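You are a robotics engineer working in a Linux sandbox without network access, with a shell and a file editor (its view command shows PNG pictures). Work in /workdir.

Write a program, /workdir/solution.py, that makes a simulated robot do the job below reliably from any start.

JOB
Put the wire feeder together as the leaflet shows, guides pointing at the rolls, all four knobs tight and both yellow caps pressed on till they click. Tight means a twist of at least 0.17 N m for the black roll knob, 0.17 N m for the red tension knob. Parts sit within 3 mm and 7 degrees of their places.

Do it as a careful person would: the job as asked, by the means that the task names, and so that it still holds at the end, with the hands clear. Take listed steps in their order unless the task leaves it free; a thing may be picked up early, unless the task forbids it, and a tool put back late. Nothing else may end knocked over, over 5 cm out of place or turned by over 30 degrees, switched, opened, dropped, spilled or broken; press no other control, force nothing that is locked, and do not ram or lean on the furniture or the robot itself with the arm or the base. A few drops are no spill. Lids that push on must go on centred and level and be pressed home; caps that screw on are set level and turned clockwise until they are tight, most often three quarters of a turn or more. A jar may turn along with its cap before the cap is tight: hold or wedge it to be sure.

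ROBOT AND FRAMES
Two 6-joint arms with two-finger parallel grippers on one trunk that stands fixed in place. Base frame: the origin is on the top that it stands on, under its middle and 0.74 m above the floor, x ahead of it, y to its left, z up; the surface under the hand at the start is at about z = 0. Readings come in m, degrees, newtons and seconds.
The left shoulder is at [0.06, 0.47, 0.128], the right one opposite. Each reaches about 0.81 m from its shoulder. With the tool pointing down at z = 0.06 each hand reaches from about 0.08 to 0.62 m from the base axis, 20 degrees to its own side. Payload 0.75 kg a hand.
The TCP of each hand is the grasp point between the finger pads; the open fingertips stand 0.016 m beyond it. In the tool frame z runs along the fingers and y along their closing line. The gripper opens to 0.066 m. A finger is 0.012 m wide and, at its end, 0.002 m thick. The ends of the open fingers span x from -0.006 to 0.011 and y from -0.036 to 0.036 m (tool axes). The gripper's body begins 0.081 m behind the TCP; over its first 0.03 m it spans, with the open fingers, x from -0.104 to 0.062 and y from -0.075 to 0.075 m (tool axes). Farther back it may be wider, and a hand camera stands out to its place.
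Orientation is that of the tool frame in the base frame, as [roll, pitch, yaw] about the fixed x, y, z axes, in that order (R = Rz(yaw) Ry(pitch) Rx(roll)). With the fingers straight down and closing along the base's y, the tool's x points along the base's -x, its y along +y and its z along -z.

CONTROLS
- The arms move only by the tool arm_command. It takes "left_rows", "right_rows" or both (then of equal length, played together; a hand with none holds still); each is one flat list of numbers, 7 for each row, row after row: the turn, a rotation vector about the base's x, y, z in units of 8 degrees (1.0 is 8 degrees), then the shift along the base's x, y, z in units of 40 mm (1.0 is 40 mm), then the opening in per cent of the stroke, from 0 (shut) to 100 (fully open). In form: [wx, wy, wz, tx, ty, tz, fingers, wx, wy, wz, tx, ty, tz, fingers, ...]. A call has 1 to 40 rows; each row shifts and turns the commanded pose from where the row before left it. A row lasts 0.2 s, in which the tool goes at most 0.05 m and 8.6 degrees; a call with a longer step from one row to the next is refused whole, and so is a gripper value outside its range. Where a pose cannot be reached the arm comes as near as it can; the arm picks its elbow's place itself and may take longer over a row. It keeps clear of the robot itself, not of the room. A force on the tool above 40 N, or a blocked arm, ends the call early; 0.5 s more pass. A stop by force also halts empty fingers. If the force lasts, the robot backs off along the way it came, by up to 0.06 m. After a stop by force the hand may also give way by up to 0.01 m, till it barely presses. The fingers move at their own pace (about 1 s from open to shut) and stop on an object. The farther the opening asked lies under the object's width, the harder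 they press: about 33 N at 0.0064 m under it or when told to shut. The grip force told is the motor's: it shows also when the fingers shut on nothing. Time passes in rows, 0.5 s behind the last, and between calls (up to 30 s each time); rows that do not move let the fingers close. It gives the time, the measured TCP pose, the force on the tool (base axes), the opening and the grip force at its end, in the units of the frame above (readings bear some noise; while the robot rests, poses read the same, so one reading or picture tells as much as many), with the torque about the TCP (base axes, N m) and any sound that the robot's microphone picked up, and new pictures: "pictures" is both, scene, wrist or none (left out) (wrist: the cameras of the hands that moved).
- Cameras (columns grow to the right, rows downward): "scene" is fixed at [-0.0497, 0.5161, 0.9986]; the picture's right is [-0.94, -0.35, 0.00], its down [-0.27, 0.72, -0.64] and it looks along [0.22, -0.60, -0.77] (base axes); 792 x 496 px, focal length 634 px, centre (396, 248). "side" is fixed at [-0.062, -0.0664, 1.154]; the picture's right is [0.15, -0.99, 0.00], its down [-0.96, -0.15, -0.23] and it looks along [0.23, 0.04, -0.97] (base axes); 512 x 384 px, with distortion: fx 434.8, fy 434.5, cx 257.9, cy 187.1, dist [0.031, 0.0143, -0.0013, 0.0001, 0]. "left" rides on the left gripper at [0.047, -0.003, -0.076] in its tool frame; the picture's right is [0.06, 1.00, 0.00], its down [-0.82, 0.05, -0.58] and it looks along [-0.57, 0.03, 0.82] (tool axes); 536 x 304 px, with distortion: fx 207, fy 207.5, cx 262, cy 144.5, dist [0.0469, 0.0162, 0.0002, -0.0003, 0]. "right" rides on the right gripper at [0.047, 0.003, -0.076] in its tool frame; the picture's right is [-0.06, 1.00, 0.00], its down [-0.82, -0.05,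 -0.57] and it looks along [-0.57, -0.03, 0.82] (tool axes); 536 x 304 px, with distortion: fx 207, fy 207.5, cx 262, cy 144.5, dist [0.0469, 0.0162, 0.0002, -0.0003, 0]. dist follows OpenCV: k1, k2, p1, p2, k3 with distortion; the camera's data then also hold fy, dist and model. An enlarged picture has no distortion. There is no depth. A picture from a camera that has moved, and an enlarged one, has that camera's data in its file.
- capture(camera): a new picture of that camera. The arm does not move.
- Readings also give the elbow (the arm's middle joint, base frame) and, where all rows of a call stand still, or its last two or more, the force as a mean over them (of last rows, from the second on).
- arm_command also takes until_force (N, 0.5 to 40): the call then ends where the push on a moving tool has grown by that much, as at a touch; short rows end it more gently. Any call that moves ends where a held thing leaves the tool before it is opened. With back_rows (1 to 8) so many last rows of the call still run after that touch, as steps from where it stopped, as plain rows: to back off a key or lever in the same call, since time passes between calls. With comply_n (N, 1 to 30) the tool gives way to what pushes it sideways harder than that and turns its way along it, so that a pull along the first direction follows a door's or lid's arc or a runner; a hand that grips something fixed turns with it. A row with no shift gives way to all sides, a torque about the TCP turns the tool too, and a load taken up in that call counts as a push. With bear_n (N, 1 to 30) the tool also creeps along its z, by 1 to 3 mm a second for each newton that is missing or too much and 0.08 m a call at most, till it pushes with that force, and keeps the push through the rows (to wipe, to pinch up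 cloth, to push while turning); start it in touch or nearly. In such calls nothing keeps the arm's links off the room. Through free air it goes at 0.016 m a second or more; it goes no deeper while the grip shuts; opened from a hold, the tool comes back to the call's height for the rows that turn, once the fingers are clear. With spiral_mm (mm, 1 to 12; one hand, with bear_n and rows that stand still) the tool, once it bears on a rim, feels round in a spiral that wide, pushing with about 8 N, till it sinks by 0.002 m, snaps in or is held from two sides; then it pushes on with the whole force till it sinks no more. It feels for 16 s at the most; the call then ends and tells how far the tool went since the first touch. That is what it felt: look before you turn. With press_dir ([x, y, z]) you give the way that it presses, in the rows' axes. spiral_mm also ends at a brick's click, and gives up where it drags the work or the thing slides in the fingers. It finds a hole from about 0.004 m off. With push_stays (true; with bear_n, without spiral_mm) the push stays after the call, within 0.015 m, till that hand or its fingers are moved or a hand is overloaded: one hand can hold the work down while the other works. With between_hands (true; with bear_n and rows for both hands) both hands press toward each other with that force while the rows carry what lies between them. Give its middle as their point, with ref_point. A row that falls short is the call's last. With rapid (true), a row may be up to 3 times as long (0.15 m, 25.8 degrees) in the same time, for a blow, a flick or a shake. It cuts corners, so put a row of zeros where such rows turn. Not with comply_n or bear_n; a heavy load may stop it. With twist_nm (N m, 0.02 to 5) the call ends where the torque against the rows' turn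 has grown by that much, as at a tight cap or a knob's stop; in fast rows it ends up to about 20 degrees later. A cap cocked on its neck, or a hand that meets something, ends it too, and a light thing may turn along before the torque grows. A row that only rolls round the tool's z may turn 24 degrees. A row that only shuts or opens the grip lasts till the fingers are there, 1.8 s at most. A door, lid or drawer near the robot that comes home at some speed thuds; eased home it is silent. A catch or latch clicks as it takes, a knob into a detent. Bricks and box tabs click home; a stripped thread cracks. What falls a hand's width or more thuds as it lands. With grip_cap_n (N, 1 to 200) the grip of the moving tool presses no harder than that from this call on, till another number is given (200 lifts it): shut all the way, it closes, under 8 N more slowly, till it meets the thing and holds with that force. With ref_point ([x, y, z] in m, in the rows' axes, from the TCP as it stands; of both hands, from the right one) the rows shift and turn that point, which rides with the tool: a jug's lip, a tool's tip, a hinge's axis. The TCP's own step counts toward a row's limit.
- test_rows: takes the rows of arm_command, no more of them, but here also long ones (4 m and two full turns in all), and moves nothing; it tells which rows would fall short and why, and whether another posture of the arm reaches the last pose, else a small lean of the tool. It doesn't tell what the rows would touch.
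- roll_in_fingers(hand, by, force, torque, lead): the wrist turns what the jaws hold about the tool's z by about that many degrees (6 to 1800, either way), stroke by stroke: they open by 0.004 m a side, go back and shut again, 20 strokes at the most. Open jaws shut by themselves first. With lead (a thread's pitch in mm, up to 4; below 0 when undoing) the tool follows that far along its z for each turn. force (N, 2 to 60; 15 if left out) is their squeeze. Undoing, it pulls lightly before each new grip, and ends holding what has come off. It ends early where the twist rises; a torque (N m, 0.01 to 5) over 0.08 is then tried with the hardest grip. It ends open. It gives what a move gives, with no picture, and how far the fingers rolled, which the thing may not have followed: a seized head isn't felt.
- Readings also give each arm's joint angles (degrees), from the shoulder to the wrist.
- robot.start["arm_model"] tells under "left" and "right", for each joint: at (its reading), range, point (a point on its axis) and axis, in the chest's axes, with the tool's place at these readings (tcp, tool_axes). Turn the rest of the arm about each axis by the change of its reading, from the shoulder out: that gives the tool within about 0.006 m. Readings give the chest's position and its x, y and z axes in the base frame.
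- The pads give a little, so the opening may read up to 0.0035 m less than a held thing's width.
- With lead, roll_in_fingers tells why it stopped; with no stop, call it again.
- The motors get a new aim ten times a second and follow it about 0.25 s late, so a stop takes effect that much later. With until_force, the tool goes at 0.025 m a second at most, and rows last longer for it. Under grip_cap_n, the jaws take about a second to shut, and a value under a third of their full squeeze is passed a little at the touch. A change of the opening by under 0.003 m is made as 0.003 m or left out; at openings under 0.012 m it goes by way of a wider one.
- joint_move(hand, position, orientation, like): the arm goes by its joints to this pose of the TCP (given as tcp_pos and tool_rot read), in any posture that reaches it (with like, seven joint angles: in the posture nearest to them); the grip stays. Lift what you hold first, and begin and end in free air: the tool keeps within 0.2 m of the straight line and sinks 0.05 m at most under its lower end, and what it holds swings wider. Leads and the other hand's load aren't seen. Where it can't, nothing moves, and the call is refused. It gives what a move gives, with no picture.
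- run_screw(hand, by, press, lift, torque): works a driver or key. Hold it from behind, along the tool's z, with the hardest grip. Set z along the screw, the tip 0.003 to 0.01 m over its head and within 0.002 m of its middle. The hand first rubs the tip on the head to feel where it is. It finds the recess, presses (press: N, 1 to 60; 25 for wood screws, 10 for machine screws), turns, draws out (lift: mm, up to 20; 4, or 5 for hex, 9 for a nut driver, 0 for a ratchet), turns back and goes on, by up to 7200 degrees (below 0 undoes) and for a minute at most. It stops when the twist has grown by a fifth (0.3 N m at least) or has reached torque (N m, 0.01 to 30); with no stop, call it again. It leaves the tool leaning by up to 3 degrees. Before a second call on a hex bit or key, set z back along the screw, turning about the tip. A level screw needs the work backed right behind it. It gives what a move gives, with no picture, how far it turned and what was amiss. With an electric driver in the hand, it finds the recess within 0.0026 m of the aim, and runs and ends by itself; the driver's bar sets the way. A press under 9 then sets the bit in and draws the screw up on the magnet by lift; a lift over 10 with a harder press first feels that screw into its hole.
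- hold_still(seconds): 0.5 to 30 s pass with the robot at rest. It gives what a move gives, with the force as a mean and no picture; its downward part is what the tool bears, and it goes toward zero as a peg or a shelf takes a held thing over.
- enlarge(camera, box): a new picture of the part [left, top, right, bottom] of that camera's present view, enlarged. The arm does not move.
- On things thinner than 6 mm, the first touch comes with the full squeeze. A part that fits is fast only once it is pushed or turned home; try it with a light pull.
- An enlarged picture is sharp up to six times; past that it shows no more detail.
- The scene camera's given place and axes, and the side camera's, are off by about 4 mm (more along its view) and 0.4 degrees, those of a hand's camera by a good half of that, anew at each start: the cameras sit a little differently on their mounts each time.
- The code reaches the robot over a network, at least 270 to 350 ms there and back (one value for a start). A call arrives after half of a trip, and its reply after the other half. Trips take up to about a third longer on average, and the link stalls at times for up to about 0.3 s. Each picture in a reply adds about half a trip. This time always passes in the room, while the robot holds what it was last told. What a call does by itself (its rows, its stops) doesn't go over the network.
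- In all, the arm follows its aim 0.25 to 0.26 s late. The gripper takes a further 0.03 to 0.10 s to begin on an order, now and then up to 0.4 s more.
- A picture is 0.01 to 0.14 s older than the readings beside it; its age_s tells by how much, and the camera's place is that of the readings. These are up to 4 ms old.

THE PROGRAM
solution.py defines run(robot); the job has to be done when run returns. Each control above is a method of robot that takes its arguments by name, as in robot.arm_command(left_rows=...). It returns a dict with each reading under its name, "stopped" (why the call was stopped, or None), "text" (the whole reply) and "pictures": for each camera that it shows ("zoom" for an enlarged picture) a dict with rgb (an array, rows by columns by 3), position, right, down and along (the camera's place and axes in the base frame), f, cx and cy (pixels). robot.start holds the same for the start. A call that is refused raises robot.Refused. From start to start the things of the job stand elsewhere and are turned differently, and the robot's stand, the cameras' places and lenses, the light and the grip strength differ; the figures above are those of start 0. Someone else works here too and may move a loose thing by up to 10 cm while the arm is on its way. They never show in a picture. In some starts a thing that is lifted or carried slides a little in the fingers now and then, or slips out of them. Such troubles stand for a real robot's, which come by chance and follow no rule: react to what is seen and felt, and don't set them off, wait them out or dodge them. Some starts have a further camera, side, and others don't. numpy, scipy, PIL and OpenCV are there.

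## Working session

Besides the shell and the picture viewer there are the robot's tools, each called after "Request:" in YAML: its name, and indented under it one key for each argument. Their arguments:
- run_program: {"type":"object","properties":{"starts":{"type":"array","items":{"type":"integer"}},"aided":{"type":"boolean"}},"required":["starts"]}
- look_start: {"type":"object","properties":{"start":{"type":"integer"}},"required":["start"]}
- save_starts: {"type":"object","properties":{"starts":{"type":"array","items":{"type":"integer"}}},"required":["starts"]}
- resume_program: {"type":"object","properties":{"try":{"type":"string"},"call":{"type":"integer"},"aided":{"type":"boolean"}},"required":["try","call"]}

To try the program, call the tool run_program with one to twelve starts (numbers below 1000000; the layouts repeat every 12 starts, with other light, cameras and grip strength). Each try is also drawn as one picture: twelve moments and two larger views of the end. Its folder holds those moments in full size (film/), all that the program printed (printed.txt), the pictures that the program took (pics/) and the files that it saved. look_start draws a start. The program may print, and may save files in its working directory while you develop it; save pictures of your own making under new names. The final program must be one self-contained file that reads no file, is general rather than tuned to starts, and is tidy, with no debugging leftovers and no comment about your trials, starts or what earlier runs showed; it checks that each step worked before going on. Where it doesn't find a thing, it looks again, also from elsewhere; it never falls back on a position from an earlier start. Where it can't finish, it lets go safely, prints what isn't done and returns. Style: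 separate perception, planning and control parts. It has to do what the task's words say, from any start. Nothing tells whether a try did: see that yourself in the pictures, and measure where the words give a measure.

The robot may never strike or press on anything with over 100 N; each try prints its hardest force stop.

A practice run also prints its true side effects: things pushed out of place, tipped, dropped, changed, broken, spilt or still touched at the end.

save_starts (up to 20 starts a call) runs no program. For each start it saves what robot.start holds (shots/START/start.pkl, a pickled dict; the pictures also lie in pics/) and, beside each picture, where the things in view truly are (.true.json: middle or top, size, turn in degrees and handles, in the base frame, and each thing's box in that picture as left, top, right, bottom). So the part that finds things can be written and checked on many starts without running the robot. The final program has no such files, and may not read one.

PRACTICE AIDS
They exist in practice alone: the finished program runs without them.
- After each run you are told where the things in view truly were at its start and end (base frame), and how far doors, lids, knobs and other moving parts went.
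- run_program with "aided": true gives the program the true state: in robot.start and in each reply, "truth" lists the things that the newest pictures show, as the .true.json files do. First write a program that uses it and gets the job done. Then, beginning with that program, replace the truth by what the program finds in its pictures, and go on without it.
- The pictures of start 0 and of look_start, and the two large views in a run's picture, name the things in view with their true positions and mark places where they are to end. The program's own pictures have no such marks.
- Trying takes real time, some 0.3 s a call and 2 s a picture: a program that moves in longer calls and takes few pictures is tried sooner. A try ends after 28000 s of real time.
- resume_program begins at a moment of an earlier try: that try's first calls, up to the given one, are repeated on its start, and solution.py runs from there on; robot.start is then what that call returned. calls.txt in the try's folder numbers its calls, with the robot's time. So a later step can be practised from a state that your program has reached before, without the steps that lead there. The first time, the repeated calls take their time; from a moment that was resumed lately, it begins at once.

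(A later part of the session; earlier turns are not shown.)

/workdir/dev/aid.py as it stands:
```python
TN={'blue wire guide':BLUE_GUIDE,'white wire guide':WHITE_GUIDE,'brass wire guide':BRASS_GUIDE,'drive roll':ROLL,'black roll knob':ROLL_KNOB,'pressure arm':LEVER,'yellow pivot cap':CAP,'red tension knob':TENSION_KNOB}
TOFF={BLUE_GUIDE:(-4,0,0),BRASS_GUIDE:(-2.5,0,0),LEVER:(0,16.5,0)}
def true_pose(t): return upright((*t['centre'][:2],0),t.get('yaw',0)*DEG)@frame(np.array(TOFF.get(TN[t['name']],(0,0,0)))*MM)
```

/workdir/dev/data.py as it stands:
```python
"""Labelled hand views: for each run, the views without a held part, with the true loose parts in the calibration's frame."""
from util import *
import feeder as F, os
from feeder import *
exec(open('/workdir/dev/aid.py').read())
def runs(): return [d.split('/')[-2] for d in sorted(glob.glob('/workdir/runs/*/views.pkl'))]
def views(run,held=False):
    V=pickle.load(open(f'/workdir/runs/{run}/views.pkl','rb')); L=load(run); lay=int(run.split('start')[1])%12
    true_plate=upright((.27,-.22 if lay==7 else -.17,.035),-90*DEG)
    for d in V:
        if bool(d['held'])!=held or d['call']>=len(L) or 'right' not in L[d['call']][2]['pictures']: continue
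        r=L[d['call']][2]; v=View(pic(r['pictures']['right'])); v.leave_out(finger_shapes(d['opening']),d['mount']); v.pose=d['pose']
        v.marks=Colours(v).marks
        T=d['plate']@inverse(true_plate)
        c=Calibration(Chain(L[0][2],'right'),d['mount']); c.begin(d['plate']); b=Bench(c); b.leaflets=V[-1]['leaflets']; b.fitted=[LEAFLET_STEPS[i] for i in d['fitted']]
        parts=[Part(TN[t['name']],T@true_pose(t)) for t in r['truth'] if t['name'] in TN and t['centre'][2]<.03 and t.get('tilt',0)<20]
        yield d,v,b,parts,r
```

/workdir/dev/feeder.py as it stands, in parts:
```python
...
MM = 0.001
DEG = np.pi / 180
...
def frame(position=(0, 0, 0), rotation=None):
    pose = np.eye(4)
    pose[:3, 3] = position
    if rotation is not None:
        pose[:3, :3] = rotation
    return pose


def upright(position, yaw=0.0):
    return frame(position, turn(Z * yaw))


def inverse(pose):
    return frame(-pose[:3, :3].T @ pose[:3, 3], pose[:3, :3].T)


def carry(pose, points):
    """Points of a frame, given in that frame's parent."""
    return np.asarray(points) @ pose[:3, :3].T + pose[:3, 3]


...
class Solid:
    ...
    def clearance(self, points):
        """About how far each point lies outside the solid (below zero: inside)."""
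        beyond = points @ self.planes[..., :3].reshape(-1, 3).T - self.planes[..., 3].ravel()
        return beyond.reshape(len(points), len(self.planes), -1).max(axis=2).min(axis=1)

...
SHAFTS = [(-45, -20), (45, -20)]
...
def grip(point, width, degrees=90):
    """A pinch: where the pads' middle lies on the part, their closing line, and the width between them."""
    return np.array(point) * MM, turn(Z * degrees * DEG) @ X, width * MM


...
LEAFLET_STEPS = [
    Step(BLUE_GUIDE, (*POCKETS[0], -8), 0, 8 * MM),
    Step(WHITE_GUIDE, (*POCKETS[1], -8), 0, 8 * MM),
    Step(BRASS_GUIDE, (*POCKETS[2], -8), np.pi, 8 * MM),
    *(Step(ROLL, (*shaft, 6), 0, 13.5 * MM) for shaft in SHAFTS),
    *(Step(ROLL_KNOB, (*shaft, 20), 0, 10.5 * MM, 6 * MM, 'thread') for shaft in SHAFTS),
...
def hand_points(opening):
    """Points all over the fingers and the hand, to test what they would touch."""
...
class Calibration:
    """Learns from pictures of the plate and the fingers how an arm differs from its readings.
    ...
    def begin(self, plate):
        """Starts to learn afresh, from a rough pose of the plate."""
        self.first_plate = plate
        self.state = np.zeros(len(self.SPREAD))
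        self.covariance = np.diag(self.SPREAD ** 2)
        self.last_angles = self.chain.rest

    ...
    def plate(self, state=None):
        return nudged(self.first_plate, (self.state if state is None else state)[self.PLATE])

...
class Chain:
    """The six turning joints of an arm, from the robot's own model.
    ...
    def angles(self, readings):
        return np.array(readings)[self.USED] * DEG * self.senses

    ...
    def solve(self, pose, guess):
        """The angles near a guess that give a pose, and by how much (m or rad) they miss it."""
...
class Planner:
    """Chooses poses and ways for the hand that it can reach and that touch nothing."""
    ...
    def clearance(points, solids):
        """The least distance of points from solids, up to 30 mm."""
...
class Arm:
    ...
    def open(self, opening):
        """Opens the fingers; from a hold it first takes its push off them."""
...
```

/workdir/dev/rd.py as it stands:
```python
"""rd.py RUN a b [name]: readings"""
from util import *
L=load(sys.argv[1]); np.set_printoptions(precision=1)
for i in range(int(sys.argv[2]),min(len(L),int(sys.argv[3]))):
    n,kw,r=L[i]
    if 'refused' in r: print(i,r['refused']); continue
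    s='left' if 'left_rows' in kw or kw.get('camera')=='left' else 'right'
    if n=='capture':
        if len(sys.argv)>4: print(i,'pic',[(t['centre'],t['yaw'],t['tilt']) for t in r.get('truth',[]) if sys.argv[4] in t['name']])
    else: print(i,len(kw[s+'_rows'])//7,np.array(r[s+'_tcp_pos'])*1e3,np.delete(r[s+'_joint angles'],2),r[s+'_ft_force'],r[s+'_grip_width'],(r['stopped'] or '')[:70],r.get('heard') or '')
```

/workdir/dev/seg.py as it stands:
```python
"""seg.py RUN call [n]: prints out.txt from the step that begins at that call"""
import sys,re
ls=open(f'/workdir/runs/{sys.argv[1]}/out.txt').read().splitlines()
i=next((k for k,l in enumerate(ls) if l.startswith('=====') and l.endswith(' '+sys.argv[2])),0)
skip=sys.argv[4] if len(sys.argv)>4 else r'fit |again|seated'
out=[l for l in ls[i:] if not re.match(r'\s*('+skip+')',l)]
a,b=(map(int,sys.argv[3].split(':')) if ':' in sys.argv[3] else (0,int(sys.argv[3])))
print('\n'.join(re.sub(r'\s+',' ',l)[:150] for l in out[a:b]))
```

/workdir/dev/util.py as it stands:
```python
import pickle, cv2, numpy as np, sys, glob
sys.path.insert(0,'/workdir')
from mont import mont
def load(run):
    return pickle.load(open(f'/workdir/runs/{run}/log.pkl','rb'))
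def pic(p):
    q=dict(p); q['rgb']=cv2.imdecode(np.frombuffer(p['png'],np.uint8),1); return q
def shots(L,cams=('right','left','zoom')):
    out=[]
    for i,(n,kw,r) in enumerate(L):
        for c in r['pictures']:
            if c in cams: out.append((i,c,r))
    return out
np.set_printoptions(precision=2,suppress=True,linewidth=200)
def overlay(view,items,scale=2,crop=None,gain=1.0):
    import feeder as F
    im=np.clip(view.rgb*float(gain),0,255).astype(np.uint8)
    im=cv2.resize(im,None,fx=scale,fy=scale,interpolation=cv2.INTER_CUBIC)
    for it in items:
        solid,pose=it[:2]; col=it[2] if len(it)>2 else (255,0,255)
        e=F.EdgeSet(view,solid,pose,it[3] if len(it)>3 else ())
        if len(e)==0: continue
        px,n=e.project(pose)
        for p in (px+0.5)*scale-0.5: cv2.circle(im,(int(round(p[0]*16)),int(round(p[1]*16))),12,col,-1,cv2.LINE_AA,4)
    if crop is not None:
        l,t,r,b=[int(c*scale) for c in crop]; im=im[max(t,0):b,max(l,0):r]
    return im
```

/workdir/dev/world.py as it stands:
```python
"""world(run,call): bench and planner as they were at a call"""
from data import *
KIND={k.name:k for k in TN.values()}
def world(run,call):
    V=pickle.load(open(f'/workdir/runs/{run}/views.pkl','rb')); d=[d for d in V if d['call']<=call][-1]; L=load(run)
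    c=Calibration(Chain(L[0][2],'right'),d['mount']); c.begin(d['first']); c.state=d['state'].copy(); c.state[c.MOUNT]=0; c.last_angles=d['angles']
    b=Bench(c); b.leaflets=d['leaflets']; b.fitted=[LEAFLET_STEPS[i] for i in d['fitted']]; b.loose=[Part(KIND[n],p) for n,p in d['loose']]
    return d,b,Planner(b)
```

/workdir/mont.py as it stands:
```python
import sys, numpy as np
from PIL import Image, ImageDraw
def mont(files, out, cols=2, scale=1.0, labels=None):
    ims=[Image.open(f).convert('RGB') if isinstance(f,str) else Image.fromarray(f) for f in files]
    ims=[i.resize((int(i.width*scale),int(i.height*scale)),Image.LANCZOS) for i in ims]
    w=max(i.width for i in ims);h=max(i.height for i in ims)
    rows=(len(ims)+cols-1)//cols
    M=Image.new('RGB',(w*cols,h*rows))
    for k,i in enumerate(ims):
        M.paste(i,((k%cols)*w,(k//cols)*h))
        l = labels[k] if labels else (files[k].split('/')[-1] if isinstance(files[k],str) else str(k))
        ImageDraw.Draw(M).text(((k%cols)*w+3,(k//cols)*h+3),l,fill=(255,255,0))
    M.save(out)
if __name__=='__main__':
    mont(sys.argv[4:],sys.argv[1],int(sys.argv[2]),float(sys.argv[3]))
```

```bash
cd /workdir/dev; cat > t14.py <<'E'
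from data import *
import re
rows=[]
for run in [r for r in runs() if r>='013']:
    L=load(run); ls=open(f'/workdir/runs/{run}/out.txt').read().splitlines(); lay=int(run.split('start')[1])%12
    heads=[(k,l) for k,l in enumerate(ls) if l.startswith('=====')]
    for (k,l),(k2,l2) in zip(heads,heads[1:]):
        t=[x for x in ls[k:k2] if x.startswith('   tight')]
        if not t: continue
        a,b=int(l.split()[-1]),int(l2.split()[-1]); name=l[6:].split(' (')[0]; inlet='inlet' in l
        seat=np.array((.25,-.125 if inlet else -.215) if 'black' in name else (.316,-.099 if inlet else -.241))-(0,.05*(lay==7))
        ys=[(i,x['yaw'],x['centre'][2]) for i in range(a,b+1) if L[i][0]=='capture' for x in L[i][2].get('truth',[]) if x['name']==name and np.hypot(*(x['centre'][:2]-seat))<.004 and x['centre'][2]<.085]
        if len(ys)>=2: rows.append((name,(ys[0][1]-ys[-1][1])%360,run,a,ys[0][2],ys[-1][2],t[0][9:],sum(x.startswith('   not tight') for x in ls[k:k2])))
pickle.dump(rows,open('/workdir/tmp/tight.pkl','wb'))
for n in ('black roll knob','red tension knob'):
    R=sorted(r for r in rows if r[0]==n); print(n,[int(r[1]) for r in R])
    for r in R[:6]+R[-4:]: print('  ',r[1:])
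E
python3 t14.py | cut -c1-420; python3 rd.py 018_start41 222 292 white | cut -c1-150 | grep -v " 1 \[" | head -70
```

```text
black roll knob [13, 14, 15, 15, 16, 16, 16, 16, 17, 17, 17, 17, 17, 17, 17, 17, 18, 18, 18, 18, 19, 19, 19, 19, 20, 20, 30, 30, 31, 31, 31, 31, 31, 31, 31, 32, 32, 32, 32, 33, 33, 33, 33, 33, 34, 34, 34, 34, 39, 40, 40, 44, 52, 53, 66, 68, 70, 72, 74, 75, 76, 77, 80, 85]
   (13.0, '018_start41', 209, 0.07, 0.064, '7 [0.36, 0.3]', 0)
   (14.0, '013_start14', 130, 0.07, 0.064, '7 [0.19, 0.2, 0.31, 0.27, 0.18, 0.19, 0.04, 0.09, 0.2, 0.32, 0.39]', 0)
   (15.0, '014_start31', 473, 0.07, 0.064, '7 [0.31, 0.41]', 0)
   (15.0, '018_start37', 200, 0.07, 0.064, '7 [0.31, 0.4]', 0)
   (16.0, '013_start16', 124, 0.07, 0.064, '7 [0.33, 0.39]', 0)
   (16.0, '013_start22', 181, 0.07, 0.064, '7 [0.11, 0.23, 0.35, 0.37]', 0)
   (76.0, '018_start68', 219, 0.07, 0.064, '8 [0.18, 0.23, 0.23, 0.29, 0.35, 0.41]', 0)
   (77.0, '018_start36', 195, 0.07, 0.064, '7 [0.18, 0.26, 0.25, 0.31, 0.4]', 0)
   (80.0, '018_start38', 161, 0.07, 0.064, '8 [0.13, 0.13, 0.25, 0.22, 0.32, 0.23, 0.01, 0.19, 0.16, 0.22, 0.25, 0.4, 0.43]', 0)
   (85.0, '013_start12', 179, 0.07, 0.064, '8 [0.12, 0.16, 0.23, 0.28, 0.34, 0.42]', 0)
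red tension knob [12, 12, 12, 13, 13, 13, 13, 14, 14, 14, 14, 15, 15, 15, 16, 16, 16, 16, 17, 18, 18, 29, 30, 30, 30, 30, 31, 32, 32, 33, 36, 36, 37, 37, 39, 39, 42, 42, 44, 44, 45, 46, 47, 50, 50, 54, 56, 59, 77, 100, 102, 102, 119, 124]
   (12.0, '013_start14', 435, 0.076, 0.069, '7 [0.15, 0.25, 0.28, 0.27, 0.29, 0.37, 0.28, 0.33, 0.37]', 0)
   (12.0, '014_start30', 481, 0.076, 0.069, '7 [0.14, 0.17, 0.33, 0.31]', 0)
   (12.0, '018_start56', 446, 0.076, 0.069, '7 [0.28, 0.33, 0.33]', 0)
   (13.0, '013_start13', 384, 0.076, 0.069, '7 [0.18, 0.04, 0.07, 0.17, 0.26, 0.31, 0.33]', 0)
   (13.0, '013_start13', 469, 0.076, 0.069, '7 [0.12, 0.05, 0.09, 0.21, 0.23, 0.3, 0.38]', 0)
   (13.0, '018_start38', 421, 0.076, 0.069, '7 [0.33, 0.39]', 0)
   (102.0, '013_start12', 584, 0.076, 0.069, '8 [0.13, 0.17, 0.18, 0.3, 0.33]', 0)
   (102.0, '013_start16', 352, 0.076, 0.069, '8 [0.35, 0.25, 0.2, 0.04, 0.18, 0.24, 0.32, 0.41]', 0)
   (119.0, '013_start15', 356, 0.076, 0.069, '8 [0.13, 0.21, 0.31, 0.33]', 0)
   (124.0, '013_start14', 360, 0.076, 0.069, '8 [0.17, 0.19, 0.23, 0.22, 0.33, 0.37]', 0)
222 2 [184.7  33.3  22.2] [ 89.1  36.9  83.  -41.8  61.6 106.8] [0.0, -1.2, 7.5] 0.0238  
224 7 [187.8  28.7  63.5] [ 88.9  33.8  79.7 -39.3  68.6 101.8] [0.2, 1.4, -2.8] 0.0448  
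226 pic [([0.272, -0.167, 0.045], 90.0, 16)]
227 12 [197.2  25.2  63.3] [ 76.5  34.   71.7  -5.4  72.2 108.2] [0.5, 1.5, 1.8] 0.0488  
228 pic [([0.272, -0.167, 0.045], 90.0, 16)]
229 5 [196.7  23.9  37.4] [ 76.4  35.4  74.5  -5.2  67.9 106.4] [0.6, 0.1, 2.1] 0.0488  
230 7 [196.7  24.3  13.8] [ 76.2  37.3  75.8  -4.7  64.9 106.1] [0.6, 2.2, 1.3] 0.0488  
231 2 [196.8  24.2  13.6] [ 76.2  37.3  75.8  -4.7  64.8 106. ] [0.4, 0.1, 2.8] 0.0234  
232 5 [197.7  25.7  54.6] [ 76.2  34.9  71.8  -4.7  71.5 106.1] [0.7, 1.4, -2.2] 0.0234  
233 pic [([0.272, -0.167, 0.045], 90.0, 16)]
234 11 [ 255.5 -205.9  121.4] [ 56.3  -3.9 115.6  -5.1  65.4 100.7] [1.8, 4.6, 0.7] 0.0234  
235 pic [([0.272, -0.167, 0.045], 90.0, 16)]
236 5 [ 253.9 -209.6   99. ] [ 56.2  -2.6 118.8  -5.4  61.2 100.9] [-0.2, 0.1, 1.4] 0.0234  
237 6 [ 253.4 -207.9   84.5] [ 56.5  -1.2 120.3  -5.6  58.2 101.2] [0.2, -0.3, 2.4] 0.0234  
238 7 [ 253.3 -208.4   76.2] [ 56.5  -0.4 121.2  -5.8  56.6 101.4] [-0.5, -2.5, 14.2] 0.0232  
239 pic [([0.272, -0.167, 0.045], 90.0, 16)]
240 2 [ 253.3 -208.4   76.3] [ 56.5  -0.4 121.2  -5.8  56.6 101.4] [0.4, 1.3, 0.0] 0.0232  
242 3 [ 253.7 -206.    81. ] [ 56.5  -0.4 120.1  -5.2  57.8 100.8] [-1.8, -3.1, -0.7] 0.0452  
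243 12 [ 254.6 -203.4   81.6] [  57.2    0.9  118.4   -6.4   59.8 -161.5] [2.0, 2.2, 1.4] 0.0452  
244 3 [ 249.9 -211.7   75.5] [  56.5   -0.8  121.7   -5.4   57.1 -162.7] [3.5, 3.9, -0.1] 0.0452  
245 3 [ 253.7 -204.8   83.1] [  56.4   -0.8  120.1   -5.    57.6 -163. ] [-2.3, -2.7, -1.2] 0.0452  
246 3 [ 252.5 -204.4   81.4] [  56.4   -0.4  120.    -4.6   57.7 -163.3] [-0.2, 0.1, 1.2] 0.0452  
247 2 [ 252.4 -206.9   79.9] [  56.3   -0.3  120.2   -4.7   58.  -163.4] [0.9, -0.1, 5.2] 0.024  
248 15 [ 251.8 -208.    75.7] [ 56.1  -0.4 121.2  -4.3  56.6 161.4] [0.2, -0.9, 4.4] 0.0236  
250 15 [ 250.9 -207.3   73.4] [  56.3    0.5  120.6   -4.4   57.3 -162.6] [0.5, 0.9, 0.7] 0.0444  
251 3 [ 251.5 -206.7   77.2] [  56.8   -0.2  120.6   -5.4   57.4 -162. ] [-0.1, 1.0, -2.9] 0.0444  
252 2 [ 251.5 -207.2   77.7] [  56.6   -0.2  120.6   -5.2   57.6 -162.3] [2.6, 2.5, -1.5] 0.0226  
253 15 [ 251.2 -208.8   74.3] [ 56.4  -0.8 122.   -5.   55.6 162. ] [-2.7, -3.7, 0.9] 0.0224  
255 15 [ 253.5 -206.    74.4] [  56.5    0.1  121.    -5.4   56.1 -162.6] [0.8, 3.1, -0.8] 0.0444  
256 3 [ 250.8 -206.9   77.3] [  56.5   -0.2  120.6   -4.9   57.5 -163.2] [-0.6, -0.2, -3.8] 0.0444  
257 2 [ 251.7 -207.5   77.7] [  56.5   -0.2  120.5   -5.    57.6 -163.1] [0.9, 0.6, -0.1] 0.0236  
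258 15 [ 251.1 -208.8   77.4] [ 56.4  -1.  121.6  -5.   56.3 161.6] [-1.7, -2.4, -0.3] 0.0226  
260 15 [ 252.5 -205.3   80.3] [  56.5   -0.5  120.4   -4.8   57.3 -162.7] [2.0, 2.1, 0.0] 0.0448  
261 3 [ 251.5 -206.8   76.2] [  56.5   -0.3  121.    -4.9   56.8 -162.8] [-0.6, -0.7, 2.5] 0.0448  
262 2 [ 251.4 -207.3   74.9] [  56.7   -0.1  121.    -5.3   56.8 -162.2] [0.3, 0.2, 5.3] 0.0236  
263 15 [ 251.2 -209.    73.5] [ 56.4  -0.5 121.8  -5.   55.8 161.9] [-0.8, -2.4, 1.2] 0.0224  
265 15 [ 250.8 -207.9   71.1] [  56.7    0.5  121.1   -5.3   56.6 -161.9] [2.0, 2.5, 1.2] 0.0444  
266 3 [ 250.4 -206.9   74.2] [  56.7    0.   121.    -5.1   56.9 -162.4] [0.0, 2.1, -2.3] 0.0444  
267 3 [ 252.1 -207.7   75.6] [  56.2   -0.1  120.8   -4.7   57.2 -162.8] [-0.6, 0.3, -2.8] 0.0444  
268 2 [ 251.6 -207.7   77.8] [  56.2   -0.4  120.7   -4.6   57.3 -162.9] [-1.1, -0.4, -2.1] 0.024  
269 15 [ 251.5 -208.8   77. ] [ 56.   -0.9 121.6  -4.3  56.4 161.7] [-3.9, -5.7, 1.4] 0.0236  
271 15 [ 254.1 -205.2   79.7] [  56.1   -0.4  120.3   -4.5   57.1 -162.3] [1.2, 2.2, 0.4] 0.0448  
272 3 [ 252.  -208.4   74.7] [  56.4   -0.2  121.2   -5.1   56.5 -162.3] [-0.4, 0.2, 2.6] 0.0448  
273 3 [ 251.  -208.1   72.1] [  56.6    0.4  121.    -5.1   56.8 -161.7] [-1.5, -3.4, -1.8] 0.0448  
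274 3 [ 251.1 -206.9   72.7] [  56.5    0.4  120.9   -4.9   56.8 -161.6] [0.5, 1.0, -1.7] 0.0448  
275 2 [ 251.8 -207.1   73.1] [  56.5    0.4  120.8   -5.    56.8 -161.6] [-0.5, -0.8, 0.1] 0.024  
276 15 [ 251.7 -207.8   73.2] [ 56.3  -0.2 121.6  -4.8  55.9 163. ] [-3.2, -4.3, -0.3] 0.0226  
278 15 [ 253.7 -203.9   72.9] [  56.5    0.7  120.5   -5.    56.3 -162.7] [1.8, 2.5, -0.2] 0.0446  
279 3 [ 251.3 -207.1   75.2] [  56.5   -0.2  121.    -4.9   56.7 -162.9] [3.2, 3.0, -1.8] 0.0446  
280 2 [ 251.1 -207.6   75.4] [  56.5   -0.3  121.2   -4.9   56.7 -162.9] [3.3, 5.6, -0.9] 0.0238  
281 15 [ 252.8 -209.2   74.6] [ 55.6  -1.1 122.3  -4.2  54.9 103.7] [1.9, 2.5, -0.1] 0.0232 stopped in row 15 (right hand): the torque grew by the amo
283 8 [ 252.4 -211.3   75.2] [ 55.3  -0.5 121.5  -3.8  56.8 -59.8] [-0.9, -2.7, -0.5] 0.0448  
284 3 [ 252.4 -204.9   73. ] [ 56.5   0.7 120.5  -5.   56.9 -58.4] [-1.3, -3.2, 0.1] 0.0448  
285 3 [ 252.1 -204.6   72.9] [ 56.7   0.8 120.4  -5.1  57.  -57.7] [2.3, 3.7, -0.8] 0.0448  
286 3 [ 250.5 -208.2   76.2] [ 56.7  -0.6 121.4  -5.3  56.7 -58. ] [2.7, 3.9, 0.0] 0.0448  
287 2 [ 252.  -208.1   76.4] [ 56.5  -0.6 121.4  -5.3  56.4 -58.3] [3.1, 6.7, 0.0] 0.024  
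291 7 [ 252.6 -208.9  131. ] [ 56.4  -5.2 115.2  -4.9  67.3 -52.5] [1.0, 0.8, -2.9] 0.035  
```

```bash
cd /workdir/dev; cat > t15.py <<'E'
from util import *
rows=pickle.load(open('/workdir/tmp/tight.pkl','rb')); cache={}
for r in sorted(rows,key=lambda r:r[2]):
    if r[2] not in cache: cache={r[2]:load(r[2])}
    L=cache[r[2]]; tot=0; i=r[3]; started=False; gf=0; first=None
    while True:
        i+=1; n,kw,q=L[i]
        if n=='capture':
            if started: break
            continue
        prev=next(L[j][2] for j in range(i-1,0,-1) if L[j][0]!='capture')
        if 'twist_nm' in kw:
            if not started: first=(prev['right_ft_force'][2],q['right_ft_force'][2])
            started=True
        if started and kw['right_rows'][-1]==0 and 'grip_cap_n' not in kw:
            tot+=q['right_joint angles'][6]-prev['right_joint angles'][6]; gf=q['right_grip_force']
    if r[1]>36 or r[7] or r[6].count(',')>8: print(r[2],r[0][:3],'knob',int(r[1]),'wrist',round(tot-2160),'grip',gf,'firstload',first,r[7],r[6][:100])
E
python3 t15.py; python3 rd.py 018_start41 120 227 white | grep pic | cut -c1-150
```

```text
013_start12 bla knob 85 wrist 143 grip 33.4 firstload (-0.1, 3.7) 0 8 [0.12, 0.16, 0.23, 0.28, 0.34, 0.42]
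013_start12 red knob 102 wrist 154 grip 33.3 firstload (0.5, 4.2) 0 8 [0.13, 0.17, 0.18, 0.3, 0.33]
013_start13 bla knob 68 wrist 163 grip 19.7 firstload (-0.1, 2.9) 0 8 [0.12, -0.01, 0.05, 0.18, 0.28, 0.29, 0.27, 0.32, 0.35]
013_start14 bla knob 14 wrist 43 grip 32.6 firstload (4.2, 7.6) 0 7 [0.19, 0.2, 0.31, 0.27, 0.18, 0.19, 0.04, 0.09, 0.2, 0.32, 0.39]
013_start14 bla knob 44 wrist 116 grip 33.1 firstload (-0.2, 5.3) 0 7 [0.18, 0.09, 0.16, 0.18, 0.3, 0.34]
013_start14 red knob 124 wrist 225 grip 33.4 firstload (0.1, 2.9) 0 8 [0.17, 0.19, 0.23, 0.22, 0.33, 0.37]
013_start15 bla knob 18 wrist 44 grip 31.0 firstload (3.5, 6.4) 0 7 [0.28, 0.34, 0.26, 0.25, 0.18, 0.14, 0.13, 0.24, 0.4, 0.4]
013_start15 red knob 119 wrist 176 grip 31.4 firstload (-1.0, 6.5) 0 8 [0.13, 0.21, 0.31, 0.33]
013_start16 red knob 102 wrist 181 grip 33.2 firstload (-0.5, 7.5) 0 8 [0.35, 0.25, 0.2, 0.04, 0.18, 0.24, 0.32, 0.41]
013_start17 bla knob 66 wrist 117 grip 32.7 firstload (0.3, 2.6) 0 7 [0.25, 0.38, 0.39]
013_start17 red knob 37 wrist 113 grip 33.1 firstload (0.2, 5.7) 0 7 [0.28, 0.0, 0.24, 0.28, 0.39, 0.51]
013_start19 red knob 56 wrist 119 grip 30.0 firstload (1.3, -0.1) 0 7 [0.27, 0.36, 0.39]
013_start22 red knob 39 wrist 63 grip 32.8 firstload (-0.2, 3.2) 0 7 [0.37, 0.35]
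013_start23 bla knob 72 wrist 95 grip 27.3 firstload (-1.2, 5.5) 0 7 [0.1, 0.07, 0.28, 0.35, 0.42]
013_start23 bla knob 52 wrist 100 grip 27.7 firstload (0.2, 0.6) 0 7 [0.33, 0.31]
013_start23 red knob 46 wrist 58 grip 28.6 firstload (0.6, 8.1) 0 7 [0.03, 0.26, 0.32, 0.44]
014_start25 bla knob 31 wrist 132 grip 32.8 firstload (-0.7, 6.9) 0 7 [0.27, 0.3, 0.25, 0.12, 0.19, 0.18, 0.15, 0.23, 0.34, 0.4]
014_start25 bla knob 75 wrist 106 grip 32.9 firstload (-0.1, 1.1) 0 7 [0.26, 0.35, 0.47]
014_start26 bla knob 16 wrist 68 grip 26.9 firstload (2.7, 6.0) 0 7 [0.23, 0.27, 0.24, 0.17, 0.23, 0.29, 0.24, 0.28, 0.37, 0.35]
014_start28 red knob 59 wrist 121 grip 28.9 firstload (0.2, 0.2) 0 7 [0.17, 0.22, 0.22, 0.27, 0.26, 0.42, 0.44]
014_start30 red knob 50 wrist 106 grip 33.5 firstload (0.8, 4.4) 0 7 [0.3, 0.36]
014_start31 red knob 45 wrist 92 grip 23.0 firstload (0.5, 4.6) 0 7 [0.18, 0.16, 0.1, 0.08, 0.17, 0.3, 0.4]
014_start31 red knob 47 wrist 123 grip 22.7 firstload (-0.5, 4.1) 0 7 [0.2, 0.28, 0.3, 0.38]
014_start32 bla knob 40 wrist 165 grip 21.6 firstload (-0.8, 3.1) 1 8 [0.23, 0.21, 0.18, 0.03, 0.13, 0.14, 0.25, 0.35, 0.33]
014_start32 bla knob 40 wrist 125 grip 21.8 firstload (0.0, 11.5) 1 8 [0.13, 0.14, 0.23, 0.22, 0.32, 0.33]
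014_start32 red knob 32 wrist 228 grip 21.5 firstload (0.7, 6.1) 1 8 [0.0, 0.09, 0.19, 0.36, 0.39]
014_start34 bla knob 39 wrist 89 grip 23.0 firstload (-0.3, 8.4) 0 7 [0.09, 0.19, 0.32, 0.39]
014_start34 bla knob 30 wrist 123 grip 22.6 firstload (-0.2, 4.0) 0 7 [0.2, 0.26, 0.28, 0.33, 0.27, 0.28, 0.18, 0.14, 0.21, 0.31, 0.41]
014_start34 red knob 100 wrist 163 grip 23.4 firstload (-0.1, 0.5) 0 8 [0.11, 0.2, 0.29, 0.29, 0.33, 0.27, 0.26, 0.34, 0.33]
014_start44 bla knob 53 wrist 121 grip 32.9 firstload (-0.7, 0.1) 0 7 [0.23, 0.34, 0.37]
018_start27 bla knob 19 wrist 74 grip 31.1 firstload (-0.6, 1.2) 0 7 [0.11, 0.12, 0.14, 0.18, 0.17, 0.2, 0.3, 0.28, 0.35, 0.42]
018_start27 red knob 39 wrist 84 grip 30.7 firstload (1.2, -0.3) 0 7 [0.05, 0.09, 0.12, 0.25, 0.26, 0.28, 0.36, 0.34]
018_start35 red knob 42 wrist 289 grip 24.2 firstload (-0.8, 5.0) 1 8 [0.21, 0.18, 0.12, 0.2, 0.21, 0.38, 0.21, 0.2, 0.19, 0.3, 0.34]
018_start36 bla knob 77 wrist 128 grip 33.1 firstload (0.4, -0.2) 0 7 [0.18, 0.26, 0.25, 0.31, 0.4]
018_start36 red knob 50 wrist 87 grip 33.0 firstload (-0.4, 0.0) 0 7 [0.18, 0.29, 0.43, 0.41]
018_start36 red knob 37 wrist 76 grip 33.8 firstload (-0.3, 3.4) 0 7 [0.04, 0.14, 0.19, 0.24, 0.33, 0.39]
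018_start38 bla knob 80 wrist 199 grip 32.6 firstload (-1.0, 4.6) 0 8 [0.13, 0.13, 0.25, 0.22, 0.32, 0.23, 0.01, 0.19, 0.16, 0.22, 0.25, 0.4, 0.43]
018_start38 bla knob 74 wrist 108 grip 33.3 firstload (0.1, 6.9) 0 7 [0.26, 0.28, 0.38, 0.32]
018_start41 red knob 54 wrist 171 grip 32.9 firstload (1.1, 2.3) 0 8 [0.13, 0.18, 0.17, 0.21, 0.23, 0.29, 0.26, 0.32, 0.32, 0.27, 0.44, 0.58]
018_start42 bla knob 70 wrist 119 grip 32.8 firstload (0.3, 0.1) 0 7 [0.22, 0.33, 0.36]
018_start42 red knob 42 wrist 81 grip 32.6 firstload (0.2, 3.9) 0 7 [0.3, 0.34]
018_start54 red knob 77 wrist 102 grip 31.9 firstload (0.0, 2.6) 0 7 [0.43, 0.5]
018_start54 red knob 44 wrist 76 grip 31.7 firstload (-0.1, 7.2) 0 7 [0.18, 0.19, 0.26, 0.2, 0.2, 0.27, 0.32, 0.41]
018_start56 bla knob 19 wrist 138 grip 23.7 firstload (-0.4, 6.0) 1 8 [0.36, 0.46]
018_start68 bla knob 76 wrist 139 grip 32.6 firstload (0.1, 3.8) 0 8 [0.18, 0.23, 0.23, 0.29, 0.35, 0.41]
018_start78 bla knob 20 wrist 108 grip 24.4 firstload (0.6, 4.7) 0 7 [0.27, 0.28, 0.33, 0.2, 0.19, 0.28, 0.38, 0.17, 0.29, 0.21, 0.26, 0.3, 0.21, 0.38, 0.51]
018_start78 red knob 16 wrist 144 grip 23.6 firstload (0.4, 3.6) 0 7 [0.08, 0.2, 0.24, 0.24, 0.3, 0.21, 0.21, 0.2, 0.29, 0.16, 0.16, 0.16, 0.38, 0.21, 0.43, 0.49]
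018_start78 red knob 44 wrist 189 grip 24.6 firstload (-0.4, 3.3) 0 8 [0.26, 0.17, 0.22, 0.27, 0.26, 0.24, 0.09, 0.13, 0.23, 0.14, 0.2, 0.21, 0.24, 0.28, 0.12, 0.39, 0.
123 pic [([0.27, -0.17, 0.042], 89.0, 0)]
125 pic [([0.27, -0.17, 0.042], 89.0, 0)]
132 pic [([0.27, -0.17, 0.042], 89.0, 0)]
136 pic [([0.27, -0.17, 0.042], 89.0, 0)]
138 pic [([0.27, -0.17, 0.042], 89.0, 0)]
143 pic [([0.27, -0.17, 0.042], 89.0, 0)]
145 pic [([0.27, -0.17, 0.042], 89.0, 0)]
149 pic [([0.27, -0.17, 0.042], 89.0, 0)]
209 pic [([0.272, -0.167, 0.045], 90.0, 16)]
211 pic [([0.272, -0.167, 0.045], 90.0, 16)]
216 pic [([0.272, -0.167, 0.045], 90.0, 16)]
218 pic [([0.272, -0.167, 0.045], 90.0, 16)]
226 pic [([0.272, -0.167, 0.045], 90.0, 16)]
```

```bash
cd /workdir/dev; python3 rd.py 018_start41 147 211 white | cut -c1-130 | grep -v "^[0-9]* 1 \[" ; grep -n "=====" ../runs/018_start41/out.txt | sed -n 6,7p; python3 seg.py 018_start41 136 60 'fit |again|t=.*stroke' | tail -12
```

```text
147 6 [ 249.  -114.    85.2] [ 64.1  12.1 102.4  -4.7  63.1 -26.8] [-0.5, -0.4, 2.5] 0.0238  
148 7 [ 250.  -113.1   78.5] [ 64.   12.7 103.   -4.8  61.6 -26.6] [0.1, 0.1, 10.2] 0.0238  
149 pic [([0.27, -0.17, 0.042], 89.0, 0)]
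150 2 [ 250.  -113.1   78.5] [ 64.   12.7 103.   -4.8  61.5 -26.6] [1.2, 1.8, 6.3] 0.0238  
152 6 [ 247.1 -115.5   75.4] [  63.7   13.8  101.9   -3.4   64.  -163.3] [-1.8, -1.8, -0.2] 0.0448  
153 3 [ 251.  -115.5   75.1] [  63.8   13.3  102.8   -4.7   62.2 -162.7] [2.2, 4.5, -0.5] 0.0448  
154 3 [ 249.8 -114.3   79.6] [  64.2   12.6  102.9   -5.2   62.2 -162.3] [2.1, 5.0, -0.4] 0.0448  
155 2 [ 250.5 -114.8   79.6] [  64.1   12.4  103.1   -5.2   61.8 -162.3] [3.5, 5.5, 0.4] 0.024  
156 15 [ 249.7 -114.5   78.3] [ 64.6  12.1 104.   -6.2  60.5 163.1] [-2.2, -4.9, 4.6] 0.024  
158 15 [ 248.9 -114.6   73.9] [  64.3   12.5  104.3   -5.4   60.  -163.1] [-1.3, -3.0, 0.0] 0.0452  
159 3 [ 251.2 -114.4   79. ] [  64.    12.7  102.8   -5.3   62.  -163.9] [-2.9, -3.6, -0.3] 0.0452  
160 2 [ 251.3 -113.8   79.4] [  63.9   12.9  102.5   -5.    62.4 -164.1] [-2.0, -2.1, 3.4] 0.023  
161 15 [ 250.2 -113.    76.9] [ 64.5  13.1 102.8  -5.8  61.8 161.4] [-3.5, -4.4, 4.6] 0.0226  
163 15 [ 252.9 -115.3   73.4] [  63.6   13.3  103.2   -5.    61.3 -163. ] [-2.1, -3.1, -0.4] 0.0446  
164 3 [ 250.  -115.    74.2] [  64.1   13.3  103.    -5.1   61.9 -163.1] [0.2, 1.4, -1.1] 0.0446  
165 3 [ 249.7 -114.4   76.8] [  64.1   13.   103.    -4.9   61.9 -162.9] [1.3, 2.3, -1.6] 0.0446  
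166 2 [ 251.  -114.4   77.7] [  63.9   12.9  103.    -5.    61.9 -162.3] [1.5, 1.7, -0.5] 0.0228  
167 15 [ 249.9 -114.2   77.4] [ 64.3  12.7 103.3  -5.7  61.4 162.5] [1.9, -0.1, -6.3] 0.0228  
169 15 [ 249.4 -114.2   81.2] [  64.    12.   103.4   -4.8   61.5 -163.2] [-1.3, -2.9, 0.1] 0.0448  
170 3 [ 250.2 -114.9   73.8] [  64.    13.2  103.3   -5.1   61.5 -163.3] [-0.4, -3.1, -0.3] 0.0448  
171 2 [ 251.2 -114.5   73.7] [  63.9   13.3  103.1   -5.    61.4 -163.7] [-1.5, -3.5, -0.1] 0.0236  
172 15 [ 250.2 -112.1   72.3] [ 64.5  13.7 102.9  -5.7  61.3 161.5] [1.3, 3.0, -0.6] 0.0224  
174 15 [ 250.7 -115.3   70.8] [  63.9   13.7  103.2   -5.    61.5 -163.2] [-0.2, -0.7, -1.4] 0.0444  
175 3 [ 250.8 -114.9   72.2] [  63.9   13.5  103.2   -5.    61.5 -163.3] [0.7, 2.2, -2.1] 0.0444  
176 3 [ 250.5 -114.4   75.6] [  64.1   13.   103.2   -5.1   61.5 -163. ] [3.0, 4.2, -0.6] 0.0444  
177 2 [ 251.1 -114.2   76.8] [  64.    12.8  103.2   -5.1   61.3 -162.9] [2.5, 5.0, -0.2] 0.023  
178 15 [ 249.9 -113.5   76.2] [ 64.5  12.6 103.7  -6.   60.6 162. ] [2.2, 4.9, -1.9] 0.0228  
180 15 [ 249.6 -116.5   76.3] [  64.1   12.2  104.3   -5.2   60.6 -163.2] [-0.6, -0.7, -2.0] 0.0448  
181 3 [ 250.4 -112.8   76.5] [  64.    13.   103.    -4.9   61.4 -164. ] [-1.8, -4.3, -0.9] 0.0448  
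182 3 [ 250.6 -113.6   76. ] [  64.    13.1  102.9   -5.    61.6 -163.2] [-1.1, -1.4, 0.4] 0.0448  
183 3 [ 249.6 -117.    72.3] [  64.    13.1  103.7   -5.2   61.3 -163.2] [0.9, 0.0, 1.3] 0.0448  
184 2 [ 248.2 -117.1   71.4] [  64.1   13.1  103.9   -5.    61.3 -163.1] [-1.1, -0.8, 0.4] 0.0238  
185 15 [ 250.  -115.4   70.1] [ 64.4  13.6 103.5  -5.9  61.1 161.7] [-0.7, -0.3, 1.3] 0.0224  
187 15 [ 248.6 -119.9   66. ] [  64.    13.6  104.4   -5.2   60.9 -162.8] [-1.6, -2.3, -1.4] 0.0454  
188 3 [ 251.9 -112.1   73.8] [  64.    13.5  102.8   -5.1   61.3 -163.4] [-0.3, 0.5, -2.4] 0.0454  
189 3 [ 250.6 -113.2   74.7] [  64.    13.2  103.1   -4.9   61.3 -163.3] [2.4, 4.3, -2.2] 0.0454  
190 3 [ 249.  -118.1   72.8] [  64.    12.9  104.    -5.1   61.3 -162.5] [2.0, 4.5, -1.0] 0.0454  
191 2 [ 247.  -118.3   72. ] [  64.1   12.8  104.2   -4.9   61.3 -162.5] [1.7, 6.0, -0.3] 0.0234  
192 15 [ 249.6 -115.    74.7] [ 64.7  12.4 104.4  -6.5  60.  110.3] [-0.2, -1.5, 0.8] 0.0232 stopped in row 15 (right hand): the t
194 8 [ 249.7 -117.6   76. ] [ 64.3  13.  103.1  -5.9  62.6 -60.2] [-1.2, -3.9, -0.5] 0.0452  
195 3 [ 250.5 -113.7   75.4] [ 64.1  13.1 103.   -5.2  61.5 -61.4] [0.1, -0.5, 2.4] 0.0452  
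196 2 [ 249.7 -114.    75. ] [ 64.2  13.1 103.1  -5.1  61.7 -61.6] [-2.0, -1.4, 5.9] 0.0238  
207 6 [ 251.4 -111.3  125.3] [ 64.2  10.2  97.   -4.8  70.6 -28.6] [1.1, 1.6, -2.6] 0.0336  
209 pic [([0.272, -0.167, 0.045], 90.0, 16)]
210 11 [410.6 114.5  56.3] [ 62.9  53.6  43.9 -17.1  50.9  23.4] [-4.1, -8.0, 0.2] 0.049  
210:===== black roll knob (inlet side) call 136
258:===== black roll knob (outlet side) call 209
 t=446.4 miss [-0.2 -0.1 -0.2] [ 2.6 -0.4 1.7] F [-1. 1.2 2. ]
 t=448.4 miss [ 0.3 0.2 -0.2] [ 1.6 -0.8 -1. ] F [-1.5 0.5 2.1]
 down [ 2.4 0.8 -0.6]
 t=455.2 miss [-2. 0.4 -0.8] [ 1.2 -3.9 -14.2] F [ 0.2 1.4 -2.8]
 grasp [183.4 20.4 19.5] lean 0 q [ 76.3 34.2 72.2 -4.9 71.4 106.6] open 49.0 cost 0.16
 t=464.2 miss [-0.1 -0.3 0.3] [-0.3 -1.1 -1.4] F [0.6 0.1 2.1]
 t=466.5 miss [-0.2 0.2 0.2] [ 0. -0.5 -2.9] F [0.6 2.2 1.3]
 width 23.4 34.0
 t=470.0 miss [-0.2 0.1 0. ] [ 0.1 1.5 -0.8] F [ 0.7 1.4 -2.2]
 held 0.45 165 [0.1 0.2 0. ] [-0.2 -0.2 0.6]
 held 0.42 165 [ 0.2 0.3 -0. ] [ 0. -0. 0.1]
 t=476.6 miss [ 0.2 0.1 -0.1] [ 0.2 -1.3 2.7] F [-0.2 0.1 1.4]
```

```bash
cd /workdir/dev; grep -c UNSEAT ../runs/01[2348]*/out.txt | grep -v ":0"; cat > t16.py <<'E'
from world import *
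res=[];grip=[]
for run in [r for r in runs() if r.startswith(tuple(sys.argv[1:]))]:
    L=load(run); V=pickle.load(open(f'/workdir/runs/{run}/views.pkl','rb')); ch=Chain(L[0][2],'right')
    def tool(i):
        d=[d for d in V if d['call']<=i][-1]; c=Calibration(ch,d['mount']); c.begin(d['first']); c.state=d['state'].copy(); c.last_angles=d['angles']; r=L[i][2]
        pose=frame(r['right_tcp_pos'],Rotation.from_euler('xyz',np.array(r['right_tool_rot'])*DEG).as_matrix())
        return inverse(c.plate())@c.tool(ch.solve(pose,ch.angles(r['right_joint angles']))[0])
    for i,(n,kw,r) in enumerate(L):
        if n!='arm_command' or 'right_rows' not in kw or 'refused' in r: continue
        R=np.reshape(kw['right_rows'],(-1,7))
        back=len(R)>5 and R[0,6]>50 and np.ptp(R,axis=0).max()<1e-9; shut=kw.get('grip_cap_n')==15
        if not(back or shut): continue
        T=tool(i-shut); p=T[:3,3]/MM; s=min(SHAFTS,key=lambda s:np.hypot(*(p[:2]-s)))
        if np.hypot(*(p[:2]-s))>15: continue
        if shut: grip.append((np.hypot(*(p[:2]-s)),p[2]-16)); continue
        pts=np.concatenate([carry(T@upright((0,0,0),a),hand_points(.045)) for a in np.arange(0,3.14,.1)])
        res.append((Planner.clearance(pts,[(st.kind.shape,st.seat) for st in LEAFLET_STEPS[:3]])/MM,p[2]-16,np.hypot(*(p[:2]-s)),run,i))
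a=np.array([r[:3] for r in res]); print(len(a)); print(np.percentile(a,[0,1,5,50,95,99,100],axis=0).T); print([(round(r[0],1),*r[3:]) for r in sorted(res)[:6]])
print(np.percentile(grip,[0,1,5,50,95,99,100],axis=0).T)
E
python3 t16.py 013 014 018
```

```text
../runs/014_start24/out.txt:1
../runs/014_start28/out.txt:1
../runs/014_start29/out.txt:1
../runs/014_start31/out.txt:1
../runs/018_start41/out.txt:1
505
[[ 0.1  3.2  4.5  6.8  9.   9.6 11.4]
 [15.8 18.9 21.5 25.2 30.3 32.  33.4]
 [ 0.1  0.2  0.5  1.9  4.5  5.6  6.3]]
[(np.float64(0.1), '013_start22', 161), (np.float64(0.9), '018_start41', 187), (np.float64(1.5), '013_start22', 154), (np.float64(2.7), '018_start68', 181), (np.float64(3.1), '014_start24', 136), (np.float64(3.2), '018_start54', 296)]
[[ 0.   0.1  0.2  0.9  2.1  2.9  3.8]
 [20.  22.6 23.4 27.  30.8 31.9 32.5]]
```

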